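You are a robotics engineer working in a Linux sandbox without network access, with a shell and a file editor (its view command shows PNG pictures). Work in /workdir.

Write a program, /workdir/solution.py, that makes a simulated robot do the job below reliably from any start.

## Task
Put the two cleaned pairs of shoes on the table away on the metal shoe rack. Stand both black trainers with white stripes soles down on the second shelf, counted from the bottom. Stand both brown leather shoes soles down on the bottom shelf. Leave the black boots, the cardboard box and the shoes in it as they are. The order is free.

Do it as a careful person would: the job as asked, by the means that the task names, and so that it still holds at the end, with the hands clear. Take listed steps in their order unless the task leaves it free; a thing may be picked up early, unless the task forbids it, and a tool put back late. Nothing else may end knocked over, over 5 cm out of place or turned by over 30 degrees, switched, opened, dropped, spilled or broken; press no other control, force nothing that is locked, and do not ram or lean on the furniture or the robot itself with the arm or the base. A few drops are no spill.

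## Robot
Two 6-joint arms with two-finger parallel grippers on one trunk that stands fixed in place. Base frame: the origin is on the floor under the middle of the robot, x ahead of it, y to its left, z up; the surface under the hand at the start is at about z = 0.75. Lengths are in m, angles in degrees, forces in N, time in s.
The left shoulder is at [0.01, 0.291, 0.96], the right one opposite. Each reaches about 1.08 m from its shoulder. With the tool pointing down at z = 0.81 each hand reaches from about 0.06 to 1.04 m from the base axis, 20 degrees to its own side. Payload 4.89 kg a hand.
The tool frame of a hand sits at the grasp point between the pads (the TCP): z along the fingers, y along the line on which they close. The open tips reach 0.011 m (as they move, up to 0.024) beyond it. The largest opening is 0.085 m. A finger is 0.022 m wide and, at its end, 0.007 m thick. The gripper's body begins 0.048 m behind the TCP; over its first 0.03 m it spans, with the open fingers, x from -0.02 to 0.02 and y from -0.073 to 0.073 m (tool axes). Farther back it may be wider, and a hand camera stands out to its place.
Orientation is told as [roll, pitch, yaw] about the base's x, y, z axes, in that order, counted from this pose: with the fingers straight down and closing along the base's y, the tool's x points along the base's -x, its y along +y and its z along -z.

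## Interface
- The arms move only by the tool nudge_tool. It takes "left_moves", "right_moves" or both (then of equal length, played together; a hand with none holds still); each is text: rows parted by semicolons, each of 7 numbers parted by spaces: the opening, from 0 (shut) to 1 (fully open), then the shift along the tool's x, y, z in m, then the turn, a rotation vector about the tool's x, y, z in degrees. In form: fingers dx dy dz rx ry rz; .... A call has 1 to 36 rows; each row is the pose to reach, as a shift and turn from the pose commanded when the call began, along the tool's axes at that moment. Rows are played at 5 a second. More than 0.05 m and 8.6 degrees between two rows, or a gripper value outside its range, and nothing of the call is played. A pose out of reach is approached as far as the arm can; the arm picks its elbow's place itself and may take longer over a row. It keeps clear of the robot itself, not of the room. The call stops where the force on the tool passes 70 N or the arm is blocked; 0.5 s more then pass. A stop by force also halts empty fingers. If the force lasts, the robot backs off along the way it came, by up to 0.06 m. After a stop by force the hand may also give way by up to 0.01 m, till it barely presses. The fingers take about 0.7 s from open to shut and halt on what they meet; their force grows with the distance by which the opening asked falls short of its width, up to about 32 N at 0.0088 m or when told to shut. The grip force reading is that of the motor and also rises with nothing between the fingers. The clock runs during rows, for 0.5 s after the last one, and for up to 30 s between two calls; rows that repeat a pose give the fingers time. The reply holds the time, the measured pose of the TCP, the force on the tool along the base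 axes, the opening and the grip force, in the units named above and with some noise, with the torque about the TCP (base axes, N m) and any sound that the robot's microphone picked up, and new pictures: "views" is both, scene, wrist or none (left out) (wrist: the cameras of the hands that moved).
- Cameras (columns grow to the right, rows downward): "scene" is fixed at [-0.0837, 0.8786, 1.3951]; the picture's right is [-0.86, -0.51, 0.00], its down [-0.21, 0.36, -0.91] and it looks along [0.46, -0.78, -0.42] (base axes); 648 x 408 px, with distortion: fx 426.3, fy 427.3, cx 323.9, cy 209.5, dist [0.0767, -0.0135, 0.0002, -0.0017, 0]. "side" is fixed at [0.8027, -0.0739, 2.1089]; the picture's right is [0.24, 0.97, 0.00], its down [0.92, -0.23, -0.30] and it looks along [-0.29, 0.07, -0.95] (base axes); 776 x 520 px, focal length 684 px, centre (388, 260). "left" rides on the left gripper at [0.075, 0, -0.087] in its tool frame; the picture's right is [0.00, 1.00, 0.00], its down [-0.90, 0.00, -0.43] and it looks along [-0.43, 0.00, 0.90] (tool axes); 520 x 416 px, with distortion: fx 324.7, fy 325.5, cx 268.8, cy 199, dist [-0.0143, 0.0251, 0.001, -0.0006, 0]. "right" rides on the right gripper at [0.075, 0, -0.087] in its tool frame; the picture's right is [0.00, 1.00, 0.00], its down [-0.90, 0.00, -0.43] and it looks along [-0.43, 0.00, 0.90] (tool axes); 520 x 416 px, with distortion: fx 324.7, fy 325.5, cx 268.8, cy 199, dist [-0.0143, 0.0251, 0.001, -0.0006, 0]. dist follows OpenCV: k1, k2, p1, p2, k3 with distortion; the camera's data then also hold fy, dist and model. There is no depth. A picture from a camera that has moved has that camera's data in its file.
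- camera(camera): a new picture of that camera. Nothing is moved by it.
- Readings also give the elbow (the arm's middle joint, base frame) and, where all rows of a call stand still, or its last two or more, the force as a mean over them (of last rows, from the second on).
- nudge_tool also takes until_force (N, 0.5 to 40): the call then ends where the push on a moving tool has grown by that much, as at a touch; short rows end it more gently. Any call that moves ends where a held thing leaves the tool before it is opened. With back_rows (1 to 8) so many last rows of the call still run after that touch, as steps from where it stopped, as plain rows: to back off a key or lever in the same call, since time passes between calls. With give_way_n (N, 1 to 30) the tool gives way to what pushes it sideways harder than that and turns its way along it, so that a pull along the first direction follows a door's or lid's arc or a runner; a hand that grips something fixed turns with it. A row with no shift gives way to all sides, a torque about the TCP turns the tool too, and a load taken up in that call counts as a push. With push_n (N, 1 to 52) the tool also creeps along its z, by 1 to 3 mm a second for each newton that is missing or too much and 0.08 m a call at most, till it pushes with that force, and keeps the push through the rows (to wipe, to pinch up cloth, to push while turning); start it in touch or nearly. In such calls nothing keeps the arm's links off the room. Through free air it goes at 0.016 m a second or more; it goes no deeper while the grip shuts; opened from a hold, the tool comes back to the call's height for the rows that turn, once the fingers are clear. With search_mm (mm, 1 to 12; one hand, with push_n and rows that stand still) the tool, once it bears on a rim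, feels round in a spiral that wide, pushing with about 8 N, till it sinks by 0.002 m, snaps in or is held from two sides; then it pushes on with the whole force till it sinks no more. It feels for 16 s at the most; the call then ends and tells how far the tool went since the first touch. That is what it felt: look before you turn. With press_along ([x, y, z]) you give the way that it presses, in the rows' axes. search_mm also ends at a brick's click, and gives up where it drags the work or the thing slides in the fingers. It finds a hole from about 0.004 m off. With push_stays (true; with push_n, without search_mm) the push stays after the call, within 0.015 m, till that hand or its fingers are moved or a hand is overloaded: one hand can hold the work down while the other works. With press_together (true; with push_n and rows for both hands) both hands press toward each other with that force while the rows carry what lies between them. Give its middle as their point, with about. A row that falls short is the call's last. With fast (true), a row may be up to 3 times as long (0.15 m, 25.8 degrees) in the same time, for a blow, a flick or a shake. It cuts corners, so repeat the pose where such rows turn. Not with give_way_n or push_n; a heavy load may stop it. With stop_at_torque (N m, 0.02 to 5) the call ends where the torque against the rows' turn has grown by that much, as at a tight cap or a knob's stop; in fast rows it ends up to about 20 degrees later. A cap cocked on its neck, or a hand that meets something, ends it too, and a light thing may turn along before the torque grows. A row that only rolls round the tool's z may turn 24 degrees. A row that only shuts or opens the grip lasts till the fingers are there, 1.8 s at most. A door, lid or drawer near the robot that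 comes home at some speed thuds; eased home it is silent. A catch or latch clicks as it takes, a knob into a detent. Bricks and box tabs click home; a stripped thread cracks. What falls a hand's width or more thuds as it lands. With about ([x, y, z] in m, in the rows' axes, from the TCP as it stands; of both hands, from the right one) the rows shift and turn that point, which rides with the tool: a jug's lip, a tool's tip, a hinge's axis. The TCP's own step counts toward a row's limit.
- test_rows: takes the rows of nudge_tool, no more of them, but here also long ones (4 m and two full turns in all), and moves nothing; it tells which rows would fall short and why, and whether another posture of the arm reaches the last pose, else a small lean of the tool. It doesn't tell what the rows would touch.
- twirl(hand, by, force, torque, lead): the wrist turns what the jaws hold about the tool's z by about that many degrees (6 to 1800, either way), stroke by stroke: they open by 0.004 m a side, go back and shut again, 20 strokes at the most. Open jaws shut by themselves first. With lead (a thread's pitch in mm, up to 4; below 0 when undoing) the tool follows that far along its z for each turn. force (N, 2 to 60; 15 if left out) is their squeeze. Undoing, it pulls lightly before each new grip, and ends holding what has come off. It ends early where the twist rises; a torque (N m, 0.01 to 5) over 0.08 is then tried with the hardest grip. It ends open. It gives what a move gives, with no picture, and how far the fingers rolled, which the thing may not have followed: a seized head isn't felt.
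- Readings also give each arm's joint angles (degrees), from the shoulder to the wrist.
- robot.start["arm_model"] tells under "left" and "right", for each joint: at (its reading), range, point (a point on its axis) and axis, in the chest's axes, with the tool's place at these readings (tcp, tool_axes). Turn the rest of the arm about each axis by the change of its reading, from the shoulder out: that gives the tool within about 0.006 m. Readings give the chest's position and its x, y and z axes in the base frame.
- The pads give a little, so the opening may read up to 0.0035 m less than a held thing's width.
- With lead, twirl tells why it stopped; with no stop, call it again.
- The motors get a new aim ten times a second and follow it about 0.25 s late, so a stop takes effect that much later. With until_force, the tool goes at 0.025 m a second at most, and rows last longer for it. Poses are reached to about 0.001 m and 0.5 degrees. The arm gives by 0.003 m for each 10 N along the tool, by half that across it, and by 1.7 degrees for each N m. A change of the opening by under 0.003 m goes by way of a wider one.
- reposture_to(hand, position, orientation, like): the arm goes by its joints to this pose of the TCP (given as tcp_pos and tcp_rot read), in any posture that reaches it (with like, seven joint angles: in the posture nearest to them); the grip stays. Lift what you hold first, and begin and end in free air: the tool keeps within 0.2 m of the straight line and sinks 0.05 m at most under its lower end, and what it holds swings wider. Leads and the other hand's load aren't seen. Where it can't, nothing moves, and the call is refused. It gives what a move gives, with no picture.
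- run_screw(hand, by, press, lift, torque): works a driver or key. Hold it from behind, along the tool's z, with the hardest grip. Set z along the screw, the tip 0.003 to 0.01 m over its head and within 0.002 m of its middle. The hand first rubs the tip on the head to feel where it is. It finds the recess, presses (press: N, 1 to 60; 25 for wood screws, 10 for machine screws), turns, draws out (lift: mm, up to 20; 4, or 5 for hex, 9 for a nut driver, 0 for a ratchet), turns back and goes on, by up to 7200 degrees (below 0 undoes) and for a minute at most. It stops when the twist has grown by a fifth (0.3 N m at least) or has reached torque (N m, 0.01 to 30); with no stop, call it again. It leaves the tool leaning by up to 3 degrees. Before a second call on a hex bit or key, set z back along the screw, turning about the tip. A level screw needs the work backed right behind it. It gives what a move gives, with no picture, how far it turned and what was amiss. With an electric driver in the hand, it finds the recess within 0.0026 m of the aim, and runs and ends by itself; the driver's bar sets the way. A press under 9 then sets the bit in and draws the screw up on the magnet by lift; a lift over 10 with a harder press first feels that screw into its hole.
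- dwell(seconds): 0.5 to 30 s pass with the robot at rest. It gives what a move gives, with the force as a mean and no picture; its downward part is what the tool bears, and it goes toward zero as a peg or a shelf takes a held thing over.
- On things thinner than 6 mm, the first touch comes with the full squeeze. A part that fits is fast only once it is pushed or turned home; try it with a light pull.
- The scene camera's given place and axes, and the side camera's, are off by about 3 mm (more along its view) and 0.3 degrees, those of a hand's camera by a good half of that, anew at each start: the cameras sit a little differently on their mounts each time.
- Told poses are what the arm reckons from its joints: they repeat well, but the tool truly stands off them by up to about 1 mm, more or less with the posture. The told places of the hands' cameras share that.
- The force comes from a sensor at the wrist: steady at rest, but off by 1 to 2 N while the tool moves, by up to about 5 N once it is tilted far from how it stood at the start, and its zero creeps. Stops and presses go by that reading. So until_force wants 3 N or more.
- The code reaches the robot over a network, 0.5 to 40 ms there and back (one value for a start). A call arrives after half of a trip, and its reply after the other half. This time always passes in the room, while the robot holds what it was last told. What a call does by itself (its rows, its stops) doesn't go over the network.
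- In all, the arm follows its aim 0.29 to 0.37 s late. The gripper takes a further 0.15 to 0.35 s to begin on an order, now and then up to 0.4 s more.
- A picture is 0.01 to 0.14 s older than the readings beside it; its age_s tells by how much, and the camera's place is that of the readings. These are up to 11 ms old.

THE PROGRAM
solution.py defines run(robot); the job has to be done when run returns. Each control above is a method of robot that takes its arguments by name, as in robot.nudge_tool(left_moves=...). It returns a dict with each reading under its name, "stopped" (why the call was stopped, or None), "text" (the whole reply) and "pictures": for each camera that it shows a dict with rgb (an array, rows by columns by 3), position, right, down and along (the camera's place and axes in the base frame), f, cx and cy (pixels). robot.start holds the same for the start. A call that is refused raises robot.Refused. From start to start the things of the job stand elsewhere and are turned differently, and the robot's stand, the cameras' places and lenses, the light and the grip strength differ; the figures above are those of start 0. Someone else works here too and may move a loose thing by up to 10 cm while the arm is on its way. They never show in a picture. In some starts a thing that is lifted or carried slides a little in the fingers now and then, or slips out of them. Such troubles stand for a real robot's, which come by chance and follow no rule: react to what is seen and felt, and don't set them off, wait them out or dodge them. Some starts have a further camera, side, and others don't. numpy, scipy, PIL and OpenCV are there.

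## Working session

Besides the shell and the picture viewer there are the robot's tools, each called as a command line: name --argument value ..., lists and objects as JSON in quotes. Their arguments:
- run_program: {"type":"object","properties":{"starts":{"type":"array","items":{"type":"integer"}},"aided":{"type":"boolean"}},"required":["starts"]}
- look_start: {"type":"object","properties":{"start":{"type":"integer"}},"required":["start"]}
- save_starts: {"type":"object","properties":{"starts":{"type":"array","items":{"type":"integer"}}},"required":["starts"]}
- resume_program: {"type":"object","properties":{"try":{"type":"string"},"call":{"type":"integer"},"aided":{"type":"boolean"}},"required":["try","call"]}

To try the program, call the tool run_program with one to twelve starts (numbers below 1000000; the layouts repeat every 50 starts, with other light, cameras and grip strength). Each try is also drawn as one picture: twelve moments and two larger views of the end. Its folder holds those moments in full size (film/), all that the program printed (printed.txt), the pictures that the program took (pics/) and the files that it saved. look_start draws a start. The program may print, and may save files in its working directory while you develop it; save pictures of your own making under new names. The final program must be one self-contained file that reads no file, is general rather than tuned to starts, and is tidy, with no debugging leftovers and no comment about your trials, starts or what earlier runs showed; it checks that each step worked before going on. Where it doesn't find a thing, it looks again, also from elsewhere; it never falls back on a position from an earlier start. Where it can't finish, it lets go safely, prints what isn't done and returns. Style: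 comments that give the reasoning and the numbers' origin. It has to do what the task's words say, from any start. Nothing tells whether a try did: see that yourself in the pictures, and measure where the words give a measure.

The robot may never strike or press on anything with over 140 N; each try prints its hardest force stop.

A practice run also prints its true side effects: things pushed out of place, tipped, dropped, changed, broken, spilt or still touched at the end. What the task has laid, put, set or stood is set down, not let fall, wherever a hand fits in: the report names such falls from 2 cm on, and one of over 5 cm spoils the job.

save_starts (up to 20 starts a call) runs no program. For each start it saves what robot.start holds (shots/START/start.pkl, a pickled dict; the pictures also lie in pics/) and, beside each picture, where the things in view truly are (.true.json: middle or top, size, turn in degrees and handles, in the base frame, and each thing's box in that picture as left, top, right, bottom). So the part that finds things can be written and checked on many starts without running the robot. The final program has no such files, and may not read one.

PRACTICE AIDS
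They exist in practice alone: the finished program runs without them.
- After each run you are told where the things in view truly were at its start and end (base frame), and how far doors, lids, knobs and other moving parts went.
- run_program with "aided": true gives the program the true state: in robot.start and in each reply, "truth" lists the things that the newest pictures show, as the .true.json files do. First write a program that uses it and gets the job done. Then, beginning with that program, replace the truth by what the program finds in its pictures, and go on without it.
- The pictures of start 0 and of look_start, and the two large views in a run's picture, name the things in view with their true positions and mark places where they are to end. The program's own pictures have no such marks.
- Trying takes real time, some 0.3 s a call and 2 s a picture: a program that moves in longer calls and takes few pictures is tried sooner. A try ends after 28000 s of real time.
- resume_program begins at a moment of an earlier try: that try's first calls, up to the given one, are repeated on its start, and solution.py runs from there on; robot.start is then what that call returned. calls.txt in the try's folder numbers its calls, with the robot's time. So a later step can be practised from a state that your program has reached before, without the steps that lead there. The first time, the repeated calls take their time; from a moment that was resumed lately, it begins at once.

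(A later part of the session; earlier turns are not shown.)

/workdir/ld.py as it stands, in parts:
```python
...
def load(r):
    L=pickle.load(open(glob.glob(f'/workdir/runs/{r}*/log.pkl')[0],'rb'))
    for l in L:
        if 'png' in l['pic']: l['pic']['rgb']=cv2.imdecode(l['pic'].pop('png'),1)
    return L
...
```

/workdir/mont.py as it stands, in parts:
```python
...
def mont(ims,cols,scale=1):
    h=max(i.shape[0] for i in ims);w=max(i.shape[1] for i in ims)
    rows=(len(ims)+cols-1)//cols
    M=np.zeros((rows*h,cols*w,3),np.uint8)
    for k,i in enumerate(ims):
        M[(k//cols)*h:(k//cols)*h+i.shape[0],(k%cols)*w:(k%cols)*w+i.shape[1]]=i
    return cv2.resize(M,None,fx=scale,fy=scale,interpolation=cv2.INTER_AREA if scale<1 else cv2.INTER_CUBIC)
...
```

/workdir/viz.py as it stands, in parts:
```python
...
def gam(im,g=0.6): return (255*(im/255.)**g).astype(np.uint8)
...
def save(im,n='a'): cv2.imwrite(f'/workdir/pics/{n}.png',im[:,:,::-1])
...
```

run_program --starts '[1,0]' --aided true

```text
start 1: the program ran to its end; ended at 333 s after 170 calls; force stops 0; side effects: none; picture: runs/008_start1/film.png
truly, at the start (base frame, m): black trainer middle [0.773, 0.135, 0.811], turned -76.0 degrees; second rack shelf top [0.998, -0.027, 1.046], turned -90.0 degrees; black trainer middle [0.53, 0.296, 0.811], turned 38.0 degrees; leather shoe middle [0.525, 0.009, 0.792], turned -84.0 degrees; bottom rack shelf top [0.998, -0.027, 0.871], turned -90.0 degrees; leather shoe middle [0.695, -0.252, 0.792], turned 0.0 degrees
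truly, at the end (base frame, m): black trainer middle [0.992, 0.004, 1.107], turned 3.0 degrees; second rack shelf top [0.998, -0.027, 1.046], turned -90.0 degrees; black trainer middle [0.992, 0.165, 1.107], turned 2.0 degrees; leather shoe middle [0.98, -0.07, 0.913], turned 0.0 degrees; bottom rack shelf top [0.998, -0.027, 0.871], turned -90.0 degrees; leather shoe middle [0.98, -0.233, 0.913], turned 1.0 degrees
truly, parts that move: right box flap turns from -255 (shut) to 0 (open) degrees: 0.1 at the start, 0.1 to 0.1 on the way, 0.1 at the end; front box flap turns from -245 (shut) to 0 (open) degrees: 0.1 at the start, 0.1 to 0.1 on the way, 0.1 at the end; scrubber handle turns from 0 (shut) to 80 (open) degrees: 14.9 at the start, 14.9 to 14.9 on the way, 14.9 at the end; back box flap turns from -95 (shut) to 0 (open) degrees: 0 at the start, 0 to 0 on the way, 0 at the end
009] -84 [-0.068  0.026] True [-0.05  -0.042] 0 72.9
short 0.0075 True
width 0.0095
  closed   w0.0095 g35.0 F[3.  0.1 2. ] M[ 0.3  -0.01  0.05] d[-0. -1.  3.] yaw2 p0 r4
  lifted   w0.0095 g34.6 F[ 0.4  0.5 -3. ] M[ 0.02  0.23 -0.05] d[-0. -1.  2.] yaw2 p0 r5
  entry    w0.0095 g34.7 F[ 0.4  1.5 -2. ] M[ 0.01  0.24 -0.23] d[ 0. -1.  2.] yaw2 p3 r5
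in 0.0003
in 0.0008
down at 0.0012 [-0.9, 1.1, -0.7]
  down     w0.0095 g34.9 F[ 1.   1.1 -0.6] M[ 0.04  0.16 -0.19] d[ 1. -1.  3.] yaw1 p0 r5
  released w0.0292 g0.2 F[1.  0.9 1.6] M[-0.02  0.05 -0.17] d[-1. -2.  0.] yaw-1 p0 r0
push 0.001
plan right leather [ 0.695 -0.252] 0 [-0.068  0.026] True [-0.05  -0.209] 0 133.0
short 0.0056 True
width 0.0092
  closed   w0.0092 g34.4 F[1.5 0.4 3. ] M[0.19 0.16 0.  ] d[1. 4. 2.] yaw3 p0 r3
  lifted   w0.0092 g34.5 F[ 0.2 -0.9 -3.7] M[0.18 0.23 0.08] d[2. 4. 3.] yaw3 p0 r3
  entry    w0.0092 g35.0 F[-0.2 -0.8 -3.5] M[0.15 0.25 0.06] d[1. 4. 2.] yaw3 p4 r3
in 0.0006
in 0.0005
down at 0.001 [-0.5, 0.9, -0.7]
  down     w0.0088 g35.0 F[-0.1 -0.8 -2.7] M[0.14 0.29 0.08] d[2. 4. 2.] yaw3 p1 r4
  released w0.0284 g0.1 F[ 0.6 -0.7  0.1] M[0.07 0.05 0.08] d[0. 3. 0.] yaw1 p0 r0
push 0.0007
plan left trainer [0.773 0.135] -76 [-0.105 -0.028] False [-0.305  0.16 ] 0 199.1
short 0.0006 False
width 0.0104
  closed   w0.0104 g35.1 F[-1.1 -1.   2.1] M[-0.03  0.2  -0.11] d[-2.  9. -4.] yaw3 p0 r0
  lifted   w0.0104 g34.8 F[-0.1  0.  -3.3] M[-0.1   0.33  0.  ] d[-2.  9. -4.] yaw3 p0 r0
  above    w0.0104 g34.4 F[-0.1  0.5 -3.4] M[-0.15  0.34  0.03] d[-2.  8. -6.] yaw2 p1 r0
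down at 0.0011 [0.7, 0.1, -0.7]
  down     w0.0104 g34.8 F[0.  0.2 0.5] M[-0.16 -0.29  0.04] d[-2.  9. -5.] yaw3 p0 r0
  released w0.0288 g0.0 F[-0.4 -0.2 -0.6] M[ 0.06 -0.03  0.02] d[-2.  9. -3.] yaw3 p0 r0
plan left trainer [0.691 0.142] 3 [-0.072  0.028] True [-0.04   0.028] 0 237.6
setback: moved 0.065 7
plan left trainer [0.67  0.204] 10 [-0.072  0.028] True [-0.04   0.027] 0 261.4
short 0.0005 False
width 0.0095
  closed   w0.0095 g35.0 F[0.  0.4 1.1] M[ 0.19  0.13 -0.08] d[ 3.  4. -1.] yaw3 p0 r2
  lifted   w0.0095 g35.1 F[ 0.   0.1 -3.2] M[ 0.09  0.22 -0.01] d[ 2.  4. -2.] yaw3 p0 r3
  entry    w0.0095 g35.3 F[-0.4  0.4 -3.3] M[ 0.08  0.22 -0.04] d[ 3.  4. -2.] yaw4 p2 r3
in 0.0011
in 0.0008
down at -0.0004 [-0.1, -0.2, 1.8]
  down     w0.0095 g35.2 F[-1.2 -0.8  0.9] M[ 0.19 -0.06 -0.02] d[ 2.  4. -2.] yaw4 p0 r2
  released w0.0288 g0.1 F[-0.2  0.1  0. ] M[0.05 0.01 0.  ] d[ 2.  4. -3.] yaw3 p0 r0
push 0.0014

start 0: the program ran to its end; ended at 470 s after 238 calls; force stops 0; side effects: none; picture: runs/008_start0/film.png
truly, at the start (base frame, m): black trainer middle [0.573, 0.135, 0.811], turned -76.0 degrees; second rack shelf top [0.798, -0.027, 1.046], turned -90.0 degrees; black trainer middle [0.333, 0.299, 0.811], turned 146.0 degrees; leather shoe middle [0.335, -0.013, 0.792], turned -111.0 degrees; bottom rack shelf top [0.798, -0.027, 0.871], turned -90.0 degrees; leather shoe middle [0.495, -0.252, 0.792], turned 0.0 degrees; black boot middle [0.795, -0.163, 1.296], turned 3.0 degrees
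truly, at the end (base frame, m): black trainer middle [0.791, 0.162, 1.107], turned 2.0 degrees; second rack shelf top [0.798, -0.026, 1.046], turned -90.0 degrees; black trainer middle [0.791, -0.005, 1.107], turned -2.0 degrees; leather shoe middle [0.78, -0.074, 0.913], turned -3.0 degrees; bottom rack shelf top [0.798, -0.026, 0.871], turned -90.0 degrees; leather shoe middle [0.78, 0.094, 0.913], turned 0.0 degrees
truly, parts that move: front box flap turns from -245 (shut) to 0 (open) degrees: 0.1 at the start, 0.1 to 0.1 on the way, 0.1 at the end; right box flap turns from -255 (shut) to 0 (open) degrees: 0.1 at the start, 0.1 to 0.1 on the way, 0.1 at the end; scrubber handle turns from 0 (shut) to 80 (open) degrees: 14.9 at the start, 14.9 to 14.9 on the way, 14.9 at the end; back box flap turns from -95 (shut) to 0 (open) degrees: 0 at the start, 0 to 0 on the way, 0 at the end
g0.0 F[ 0.8 -0.3 -1. ] M[ 0.04 -0.02  0.01] d[ 5. -3. -3.] yaw-1 p0 r0
push 0.0014
plan right leather [ 0.495 -0.252] 0 [-0.075  0.026] False [-0.305 -0.16 ] 0 246.4
short 0.0004 False
width 0.0095
  closed   w0.0095 g32.3 F[-0.8  0.1 -1.2] M[0.27 0.03 0.15] d[-0. -1.  2.] yaw-0 p0 r1
  lifted   w0.0068 g31.8 F[ 0.2 -1.  -4.4] M[0.14 0.25 0.  ] d[ -2.   5. -33.] yaw2 p2 r2
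  above    w0.0068 g32.5 F[-0.5 -1.3 -5. ] M[0.2  0.14 0.01] d[ -2.   5. -33.] yaw2 p2 r1
down at 0.032 [2.7, -1.1, -1.3]
  down     w0.0068 g31.7 F[ 1.2 -1.1 -2.4] M[ 0.06 -0.03 -0.14] d[ -2.   6. -33.] yaw2 p1 r1
  released w0.0296 g0.1 F[-0.2 -0.6 -1.8] M[ 0.02 -0.08 -0.04] d[-1.  6.  0.] yaw2 p0 r0
plan right leather [ 0.492 -0.181] 2 [-0.068  0.026] True [-0.05   0.118] 0 280.1
short 0.0105 True
width 0.008
  closed   w0.0080 g32.1 F[-4.   0.2  4.3] M[-0.03  0.64 -0.09] d[1. 2. 4.] yaw3 p1 r5
  lifted   w0.0080 g32.0 F[-0.8 -0.2 -3.8] M[0.07 0.12 0.  ] d[0. 2. 3.] yaw3 p0 r6
  entry    w0.0076 g32.2 F[-0.8 -0.2 -2.6] M[ 0.07  0.25 -0.02] d[2. 2. 4.] yaw3 p3 r6
in 0.0008
in 0.0005
down at 0.0004 [2.9, -0.5, -1.8]
  down     w0.0076 g32.1 F[-0.4  0.2 -3.7] M[ 0.07  0.15 -0.03] d[1. 2. 4.] yaw3 p0 r6
  released w0.0285 g0.0 F[ 0.2 -0.3  0.1] M[0.03 0.03 0.01] d[0. 1. 0.] yaw-1 p0 r0
push 0.0006
plan right trainer [0.573 0.135] -76 [-0.1   -0.028] False [-0.305  0.16 ] 0 337.0
short 0.0004 False
width 0.0091
  closed   w0.0091 g31.3 F[-0.9  1.9  2.3] M[-0.15  0.04  0.01] d[ 1.  2. -4.] yaw-2 p0 r0
  lifted   w0.0091 g31.6 F[-1.   0.3 -3.9] M[0.03 0.23 0.02] d[ 1.  2. -4.] yaw-2 p0 r0
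  above    w0.0091 g31.3 F[ 0.9  0.2 -3.1] M[-0.1   0.46 -0.05] d[ 1.  1. -6.] yaw-2 p1 r0
down at 0.0009 [1.8, -0.6, -1.4]
  down     w0.0091 g32.1 F[ 0.9  0.7 -0.4] M[-0.3   0.09 -0.08] d[ 1.  1. -6.] yaw-2 p0 r0
  released w0.0289 g0.0 F[ 1.1  0.7 -0.4] M[-0.1   0.14 -0.04] d[-0.  1. -3.] yaw-2 p0 r0
plan left trainer [0.493 0.134] -2 [-0.072  0.028] True [-0.04   0.189] 0 380.9
short 0.0004 False
width 0.0095
  closed   w0.0095 g31.3 F[ 0.6 -0.5  0.4] M[ 0.16 -0.18 -0.04] d[ 2.  2. -1.] yaw3 p0 r2
  lifted   w0.0095 g31.7 F[ 0.  -0.1 -2.9] M[0.1  0.24 0.01] d[ 3.  2. -2.] yaw3 p0 r2
  entry    w0.0095 g31.8 F[-0.4 -0.1 -3. ] M[0.12 0.24 0.  ] d[ 3.  3. -2.] yaw4 p2 r3
in 0.0001
in 0.0008
down at 0.0006 [-0.8, 0.7, 0.5]
  down     w0.0095 g32.0 F[ 1.  -0.3 -0.6] M[ 0.07 -0.2  -0.18] d[ 2.  3. -2.] yaw3 p0 r2
  released w0.0289 g0.0 F[ 1.2 -0.3 -0.3] M[0.05 0.1  0.01] d[ 2.  2. -3.] yaw2 p0 r0
push 0.001
```

```bash
cd /workdir && git init -q 2>/dev/null; printf 'runs/\nshots/\npics/\nstart0/\n__pycache__/\n' > .gitignore; git add -A >/dev/null 2>&1; git commit -qm "aided works" 2>&1 | tail -1; head -20 runs/008_start1/printed.txt; head -48 runs/008_start0/printed.txt
```

```text
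bash: line 52: git: command not found
plan left trainer [0.53  0.296] 38 [-0.072  0.028] True [-0.04   0.192] 0 11.8
short 0.0007 False
width 0.0121
  closed   w0.0121 g35.2 F[ 1.  -0.8  0.8] M[ 0.15 -0.05 -0.03] d[ 1.  0. -3.] yaw2 p0 r0
  lifted   w0.0121 g34.9 F[ 0.3  0.  -3.5] M[0.13 0.22 0.01] d[ 0. -1. -5.] yaw2 p2 r2
  entry    w0.0121 g35.2 F[-1.   0.8 -3.2] M[ 0.14  0.21 -0.09] d[ 1. -0. -4.] yaw2 p1 r0
in 0.0008
in 0.0004
down at 0.0006 [-0.2, 0.2, 1.3]
  down     w0.0121 g34.8 F[-2.2 -0.5  1.3] M[ 0.24 -0.24 -0.09] d[ 2.  0. -3.] yaw3 p0 r2
  released w0.0292 g0.1 F[-0.5  0.6 -0.6] M[ 0.08 -0.05 -0.05] d[ 1.  1. -3.] yaw2 p0 r0
push 0.001
plan left leather [0.525 0.009] -84 [-0.068  0.026] True [-0.05  -0.042] 0 72.9
short 0.0075 True
width 0.0095
  closed   w0.0095 g35.0 F[3.  0.1 2. ] M[ 0.3  -0.01  0.05] d[-0. -1.  3.] yaw2 p0 r4
  lifted   w0.0095 g34.6 F[ 0.4  0.5 -3. ] M[ 0.02  0.23 -0.05] d[-0. -1.  2.] yaw2 p0 r5
  entry    w0.0095 g34.7 F[ 0.4  1.5 -2. ] M[ 0.01  0.24 -0.23] d[ 0. -1.  2.] yaw2 p3 r5
in 0.0003
in 0.0008
plan right leather [ 0.335 -0.013] -111 [-0.088  0.026] False [-0.385 -0.04 ] 0 12.1
short 0.0006 False
width 0.0099
  closed   w0.0099 g31.8 F[2.5 0.3 0.5] M[ 0.31 -0.15  0.17] d[-0. -5. -1.] yaw-1 p0 r0
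  lifted   w0.0099 g31.6 F[ 0.1  0.  -4.6] M[ 0.14  0.29 -0.03] d[-2. -8. -0.] yaw-3 p1 r2
  above    w0.0099 g32.1 F[-0.5  0.6 -4. ] M[ 0.04  0.19 -0.01] d[ -2. -10.  -1.] yaw-3 p1 r3
down at 0.0015 [1.1, 0.7, -2.0]
  down     w0.0095 g32.3 F[ 0.5  0.6 -1.3] M[-0.14 -0.11 -0.12] d[-2. -9. -1.] yaw-3 p0 r3
  released w0.0293 g0.1 F[ 0.1  0.8 -0.3] M[-0.13 -0.04 -0.01] d[ -3. -10.   0.] yaw-4 p0 r0
plan right leather [ 0.41  -0.077] -4 [-0.068  0.026] True [-0.05  -0.042] 0 53.4
short 0.0112 True
width 0.0087
  closed   w0.0087 g31.7 F[0.8 0.7 3.8] M[0.27 0.02 0.09] d[ 0. -3.  2.] yaw2 p0 r5
  lifted   w0.0087 g31.9 F[ 0.5 -0.3 -3. ] M[0.13 0.32 0.05] d[ 0. -3.  2.] yaw1 p0 r5
  entry    w0.0087 g31.7 F[-0.7  0.7 -2.7] M[ 0.01  0.23 -0.03] d[ 0. -4.  2.] yaw1 p2 r7
in 0.0007
in 0.0006
down at 0.0013 [3.3, -0.7, -1.7]
  down     w0.0087 g31.8 F[-0.1 -0.5  0.3] M[ 0.16 -0.04  0.05] d[-1. -4.  2.] yaw1 p0 r6
  released w0.0293 g0.1 F[-0.1 -0.4  0.5] M[0.06 0.04 0.08] d[-2. -5.  0.] yaw-3 p0 r0
push 0.0004
plan left trainer [0.333 0.299] 146 [-0.1    0.028] False [-0.385 -0.04 ] 0 116.4
short 0.0011 False
width 0.0091
  closed   w0.0091 g32.1 F[ 0.1 -0.4  2.5] M[ 0.15  0.03 -0.1 ] d[ 1. -2. -3.] yaw2 p0 r0
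  lifted   w0.0091 g31.8 F[-0.2  1.4 -3.2] M[0.27 0.45 0.03] d[ 1. -1. -7.] yaw2 p2 r1
  above    w0.0091 g31.0 F[-0.4  1.3 -0.8] M[-0.12  0.23  0.01] d[-0. -1. -7.] yaw2 p2 r1
down at 0.0007 [0.3, 0.4, -1.0]
  down     w0.0091 g31.7 F[-1.2  0.5  1.6] M[-0.06 -0.03 -0.05] d[ 1. -0. -5.] yaw2 p0 r1
  released w0.0289 g0.1 F[0.7 0.9 1.2] M[-0.15  0.04  0.03] d[-0. -1. -3.] yaw2 p0 r0
plan right trainer [ 0.413 -0.068] 2 [-0.072  0.028] True [-0.04   0.027] 0 173.3
short 0.0008 False
width 0.0122
  closed   w0.0122 g31.9 F[ 2.1 -1.1  1.1] M[ 0.19  0.05 -0.01] d[ 1. -1. -3.] yaw2 p0 r0
  lifted   w0.0122 g31.9 F[ 0.1 -0.1 -4.5] M[ 0.1   0.09 -0.03] d[ 1. -2. -4.] yaw2 p3 r2
  entry    w0.0122 g31.8 F[ 0.7 -0.7 -3.1] M[0.13 0.29 0.04] d[ 0. -1. -4.] yaw2 p0 r2
in 0.0012
in 0.0038
down at 0.0091 [3.5, -1.8, -2.0]
  down     w0.0087 g31.7 F[ 0.8 -0.8 -0.8] M[ 0.22 -0.19  0.03] d[ 7. -1. -8.] yaw3 p0 r6
  released w0.0296 g0.0 F[ 0.8 -0.3 -1. ] M[ 0.04 -0.02  0.01] d[ 5. -3. -3.] yaw-1 p0 r0
push 0.0014
plan right leather [ 0.495 -0.252] 0 [-0.075  0.026] False [-0.305 -0.16 ] 0 246.4
short 0.0004 False
width 0.0095
  closed   w0.0095 g32.3 F[-0.8  0.1 -1.2] M[0.27 0.03 0.15] d[-0. -1.  2.] yaw-0 p0 r1
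  lifted   w0.0068 g31.8 F[ 0.2 -1.  -4.4] M[0.14 0.25 0.  ] d[ -2.   5. -33.] yaw2 p2 r2
  above    w0.0068 g32.5 F[-0.5 -1.3 -5. ] M[0.2  0.14 0.01] d[ -2.   5. -33.] yaw2 p2 r1
```

View /workdir/runs/008_start0/film.png

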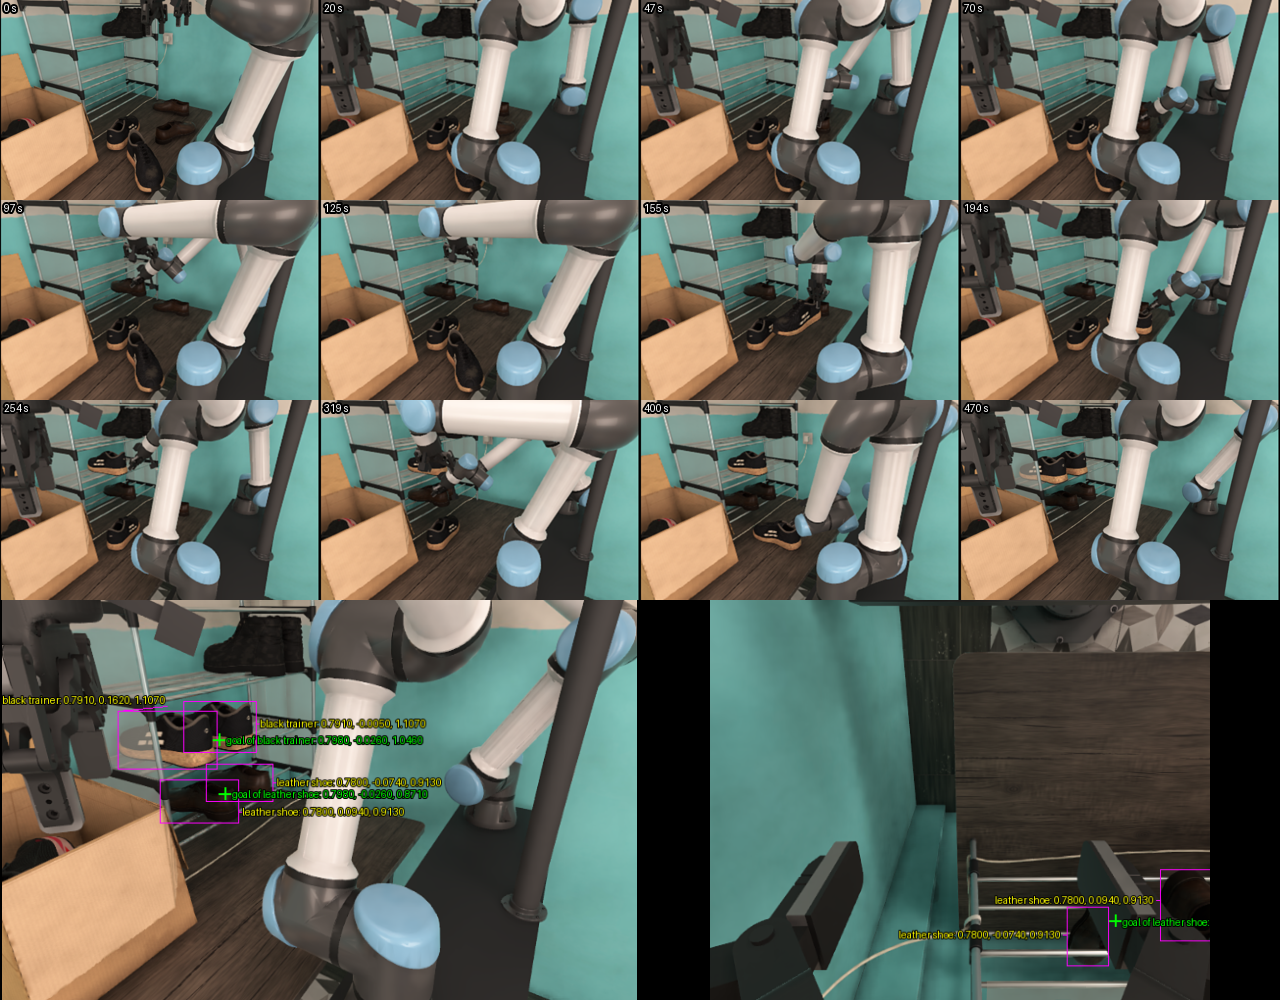

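```bash
cd /workdir && mkdir -p bak && cp -r src bak/src_008 && cat > t.py <<'E'
from ld import *
L=load('008_start0')
print([(i,l['tag'],l['cam']) for i,l in enumerate(L)])
E
python3 t.py; grep -n "" runs/008_start0/calls.txt | sed -n 118,150p | cut -c1-200
```

```text
[(0, 'rack', 'left'), (1, 'rack', 'right'), (2, 'table', 'left'), (3, 'table', 'right'), (4, 'scene', 'scene'), (5, 'pre', 'right'), (6, 'closed', 'right'), (7, 'lifted', 'right'), (8, 'above', 'right'), (9, 'down', 'right'), (10, 'released', 'right'), (11, 'pre', 'right'), (12, 'closed', 'right'), (13, 'lifted', 'right'), (14, 'entry', 'right'), (15, 'load', 'left'), (16, 'down', 'right'), (17, 'released', 'right'), (18, 'pre', 'left'), (19, 'closed', 'left'), (20, 'lifted', 'left'), (21, 'above', 'left'), (22, 'down', 'left'), (23, 'released', 'left'), (24, 'pre', 'right'), (25, 'closed', 'right'), (26, 'lifted', 'right'), (27, 'entry', 'right'), (28, 'load', 'left'), (29, 'down', 'right'), (30, 'released', 'right'), (31, 'pre', 'right'), (32, 'closed', 'right'), (33, 'lifted', 'right'), (34, 'above', 'right'), (35, 'down', 'right'), (36, 'released', 'right'), (37, 'pre', 'right'), (38, 'closed', 'right'), (39, 'lifted', 'right'), (40, 'entry', 'right'), (41, 'load', 'left'), (42, 'down', 'right'), (43, 'released', 'right'), (44, 'pre', 'right'), (45, 'closed', 'right'), (46, 'lifted', 'right'), (47, 'above', 'right'), (48, 'down', 'right'), (49, 'released', 'right'), (50, 'pre', 'left'), (51, 'closed', 'left'), (52, 'lifted', 'left'), (53, 'entry', 'left'), (54, 'load', 'right'), (55, 'down', 'left'), (56, 'released', 'left')]
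118:118 234.3 s nudge_tool
119:119 237.0 s nudge_tool
120:120 238.1 s dwell
121:121 238.1 s camera
122:122 239.6 s nudge_tool
123:123 241.7 s nudge_tool
124:124 245.2 s nudge_tool
125:125 246.4 s nudge_tool
126:126 253.6 s nudge_tool
127:127 257.4 s nudge_tool
128:128 257.4 s camera
129:129 258.6 s nudge_tool
130:130 262.2 s nudge_tool
131:131 263.3 s dwell
132:132 264.8 s nudge_tool
133:133 265.9 s dwell
134:134 265.9 s camera
135:135 267.7 s nudge_tool
136:136 268.8 s dwell
137:137 268.8 s camera
138:138 270.4 s nudge_tool
139:139 271.4 s dwell
140:140 271.4 s camera
141:141 272.8 s nudge_tool
142:142 273.9 s nudge_tool
143:143 275.0 s dwell
144:144 275.0 s camera
145:145 276.3 s nudge_tool
146:146 278.9 s nudge_tool
147:147 280.1 s dwell
148:148 280.1 s camera
149:149 282.4 s nudge_tool
150:150 282.4 s camera
```

```bash
cd /workdir && cat > t.py <<'E'
from ld import *
L=load('008_start0')
save(mont([gam(L[i]['pic']['rgb'],0.6) for i in (31,32,33,24,25,27,28,29,15)],3,1))
for i in (32,33): print([t for t in L[i]['truth'] if 'leather' in t['name']], L[i]['read']['right_tcp_pos'])
E
python3 t.py
```

```text
[{'name': 'leather shoe', 'centre': [0.78, -0.074, 0.913], 'size': [0.267, 0.098, 0.084], 'yaw': -3.0, 'tilt': 0, 'foot_top_z': [0.87, 0.956]}, {'name': 'leather shoe', 'centre': [0.495, -0.253, 0.793], 'size': [0.267, 0.098, 0.084], 'yaw': 0.0, 'tilt': 1, 'foot_top_z': [0.75, 0.835]}] [0.4199, -0.2263, 0.8088]
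[{'name': 'leather shoe', 'centre': [0.78, -0.074, 0.913], 'size': [0.267, 0.098, 0.084], 'yaw': -3.0, 'tilt': 0, 'foot_top_z': [0.87, 0.956]}, {'name': 'leather shoe', 'centre': [0.493, -0.247, 0.798], 'size': [0.267, 0.098, 0.084], 'yaw': 2.0, 'tilt': 3, 'foot_top_z': [0.75, 0.847]}] [0.4197, -0.226, 0.8486]
```

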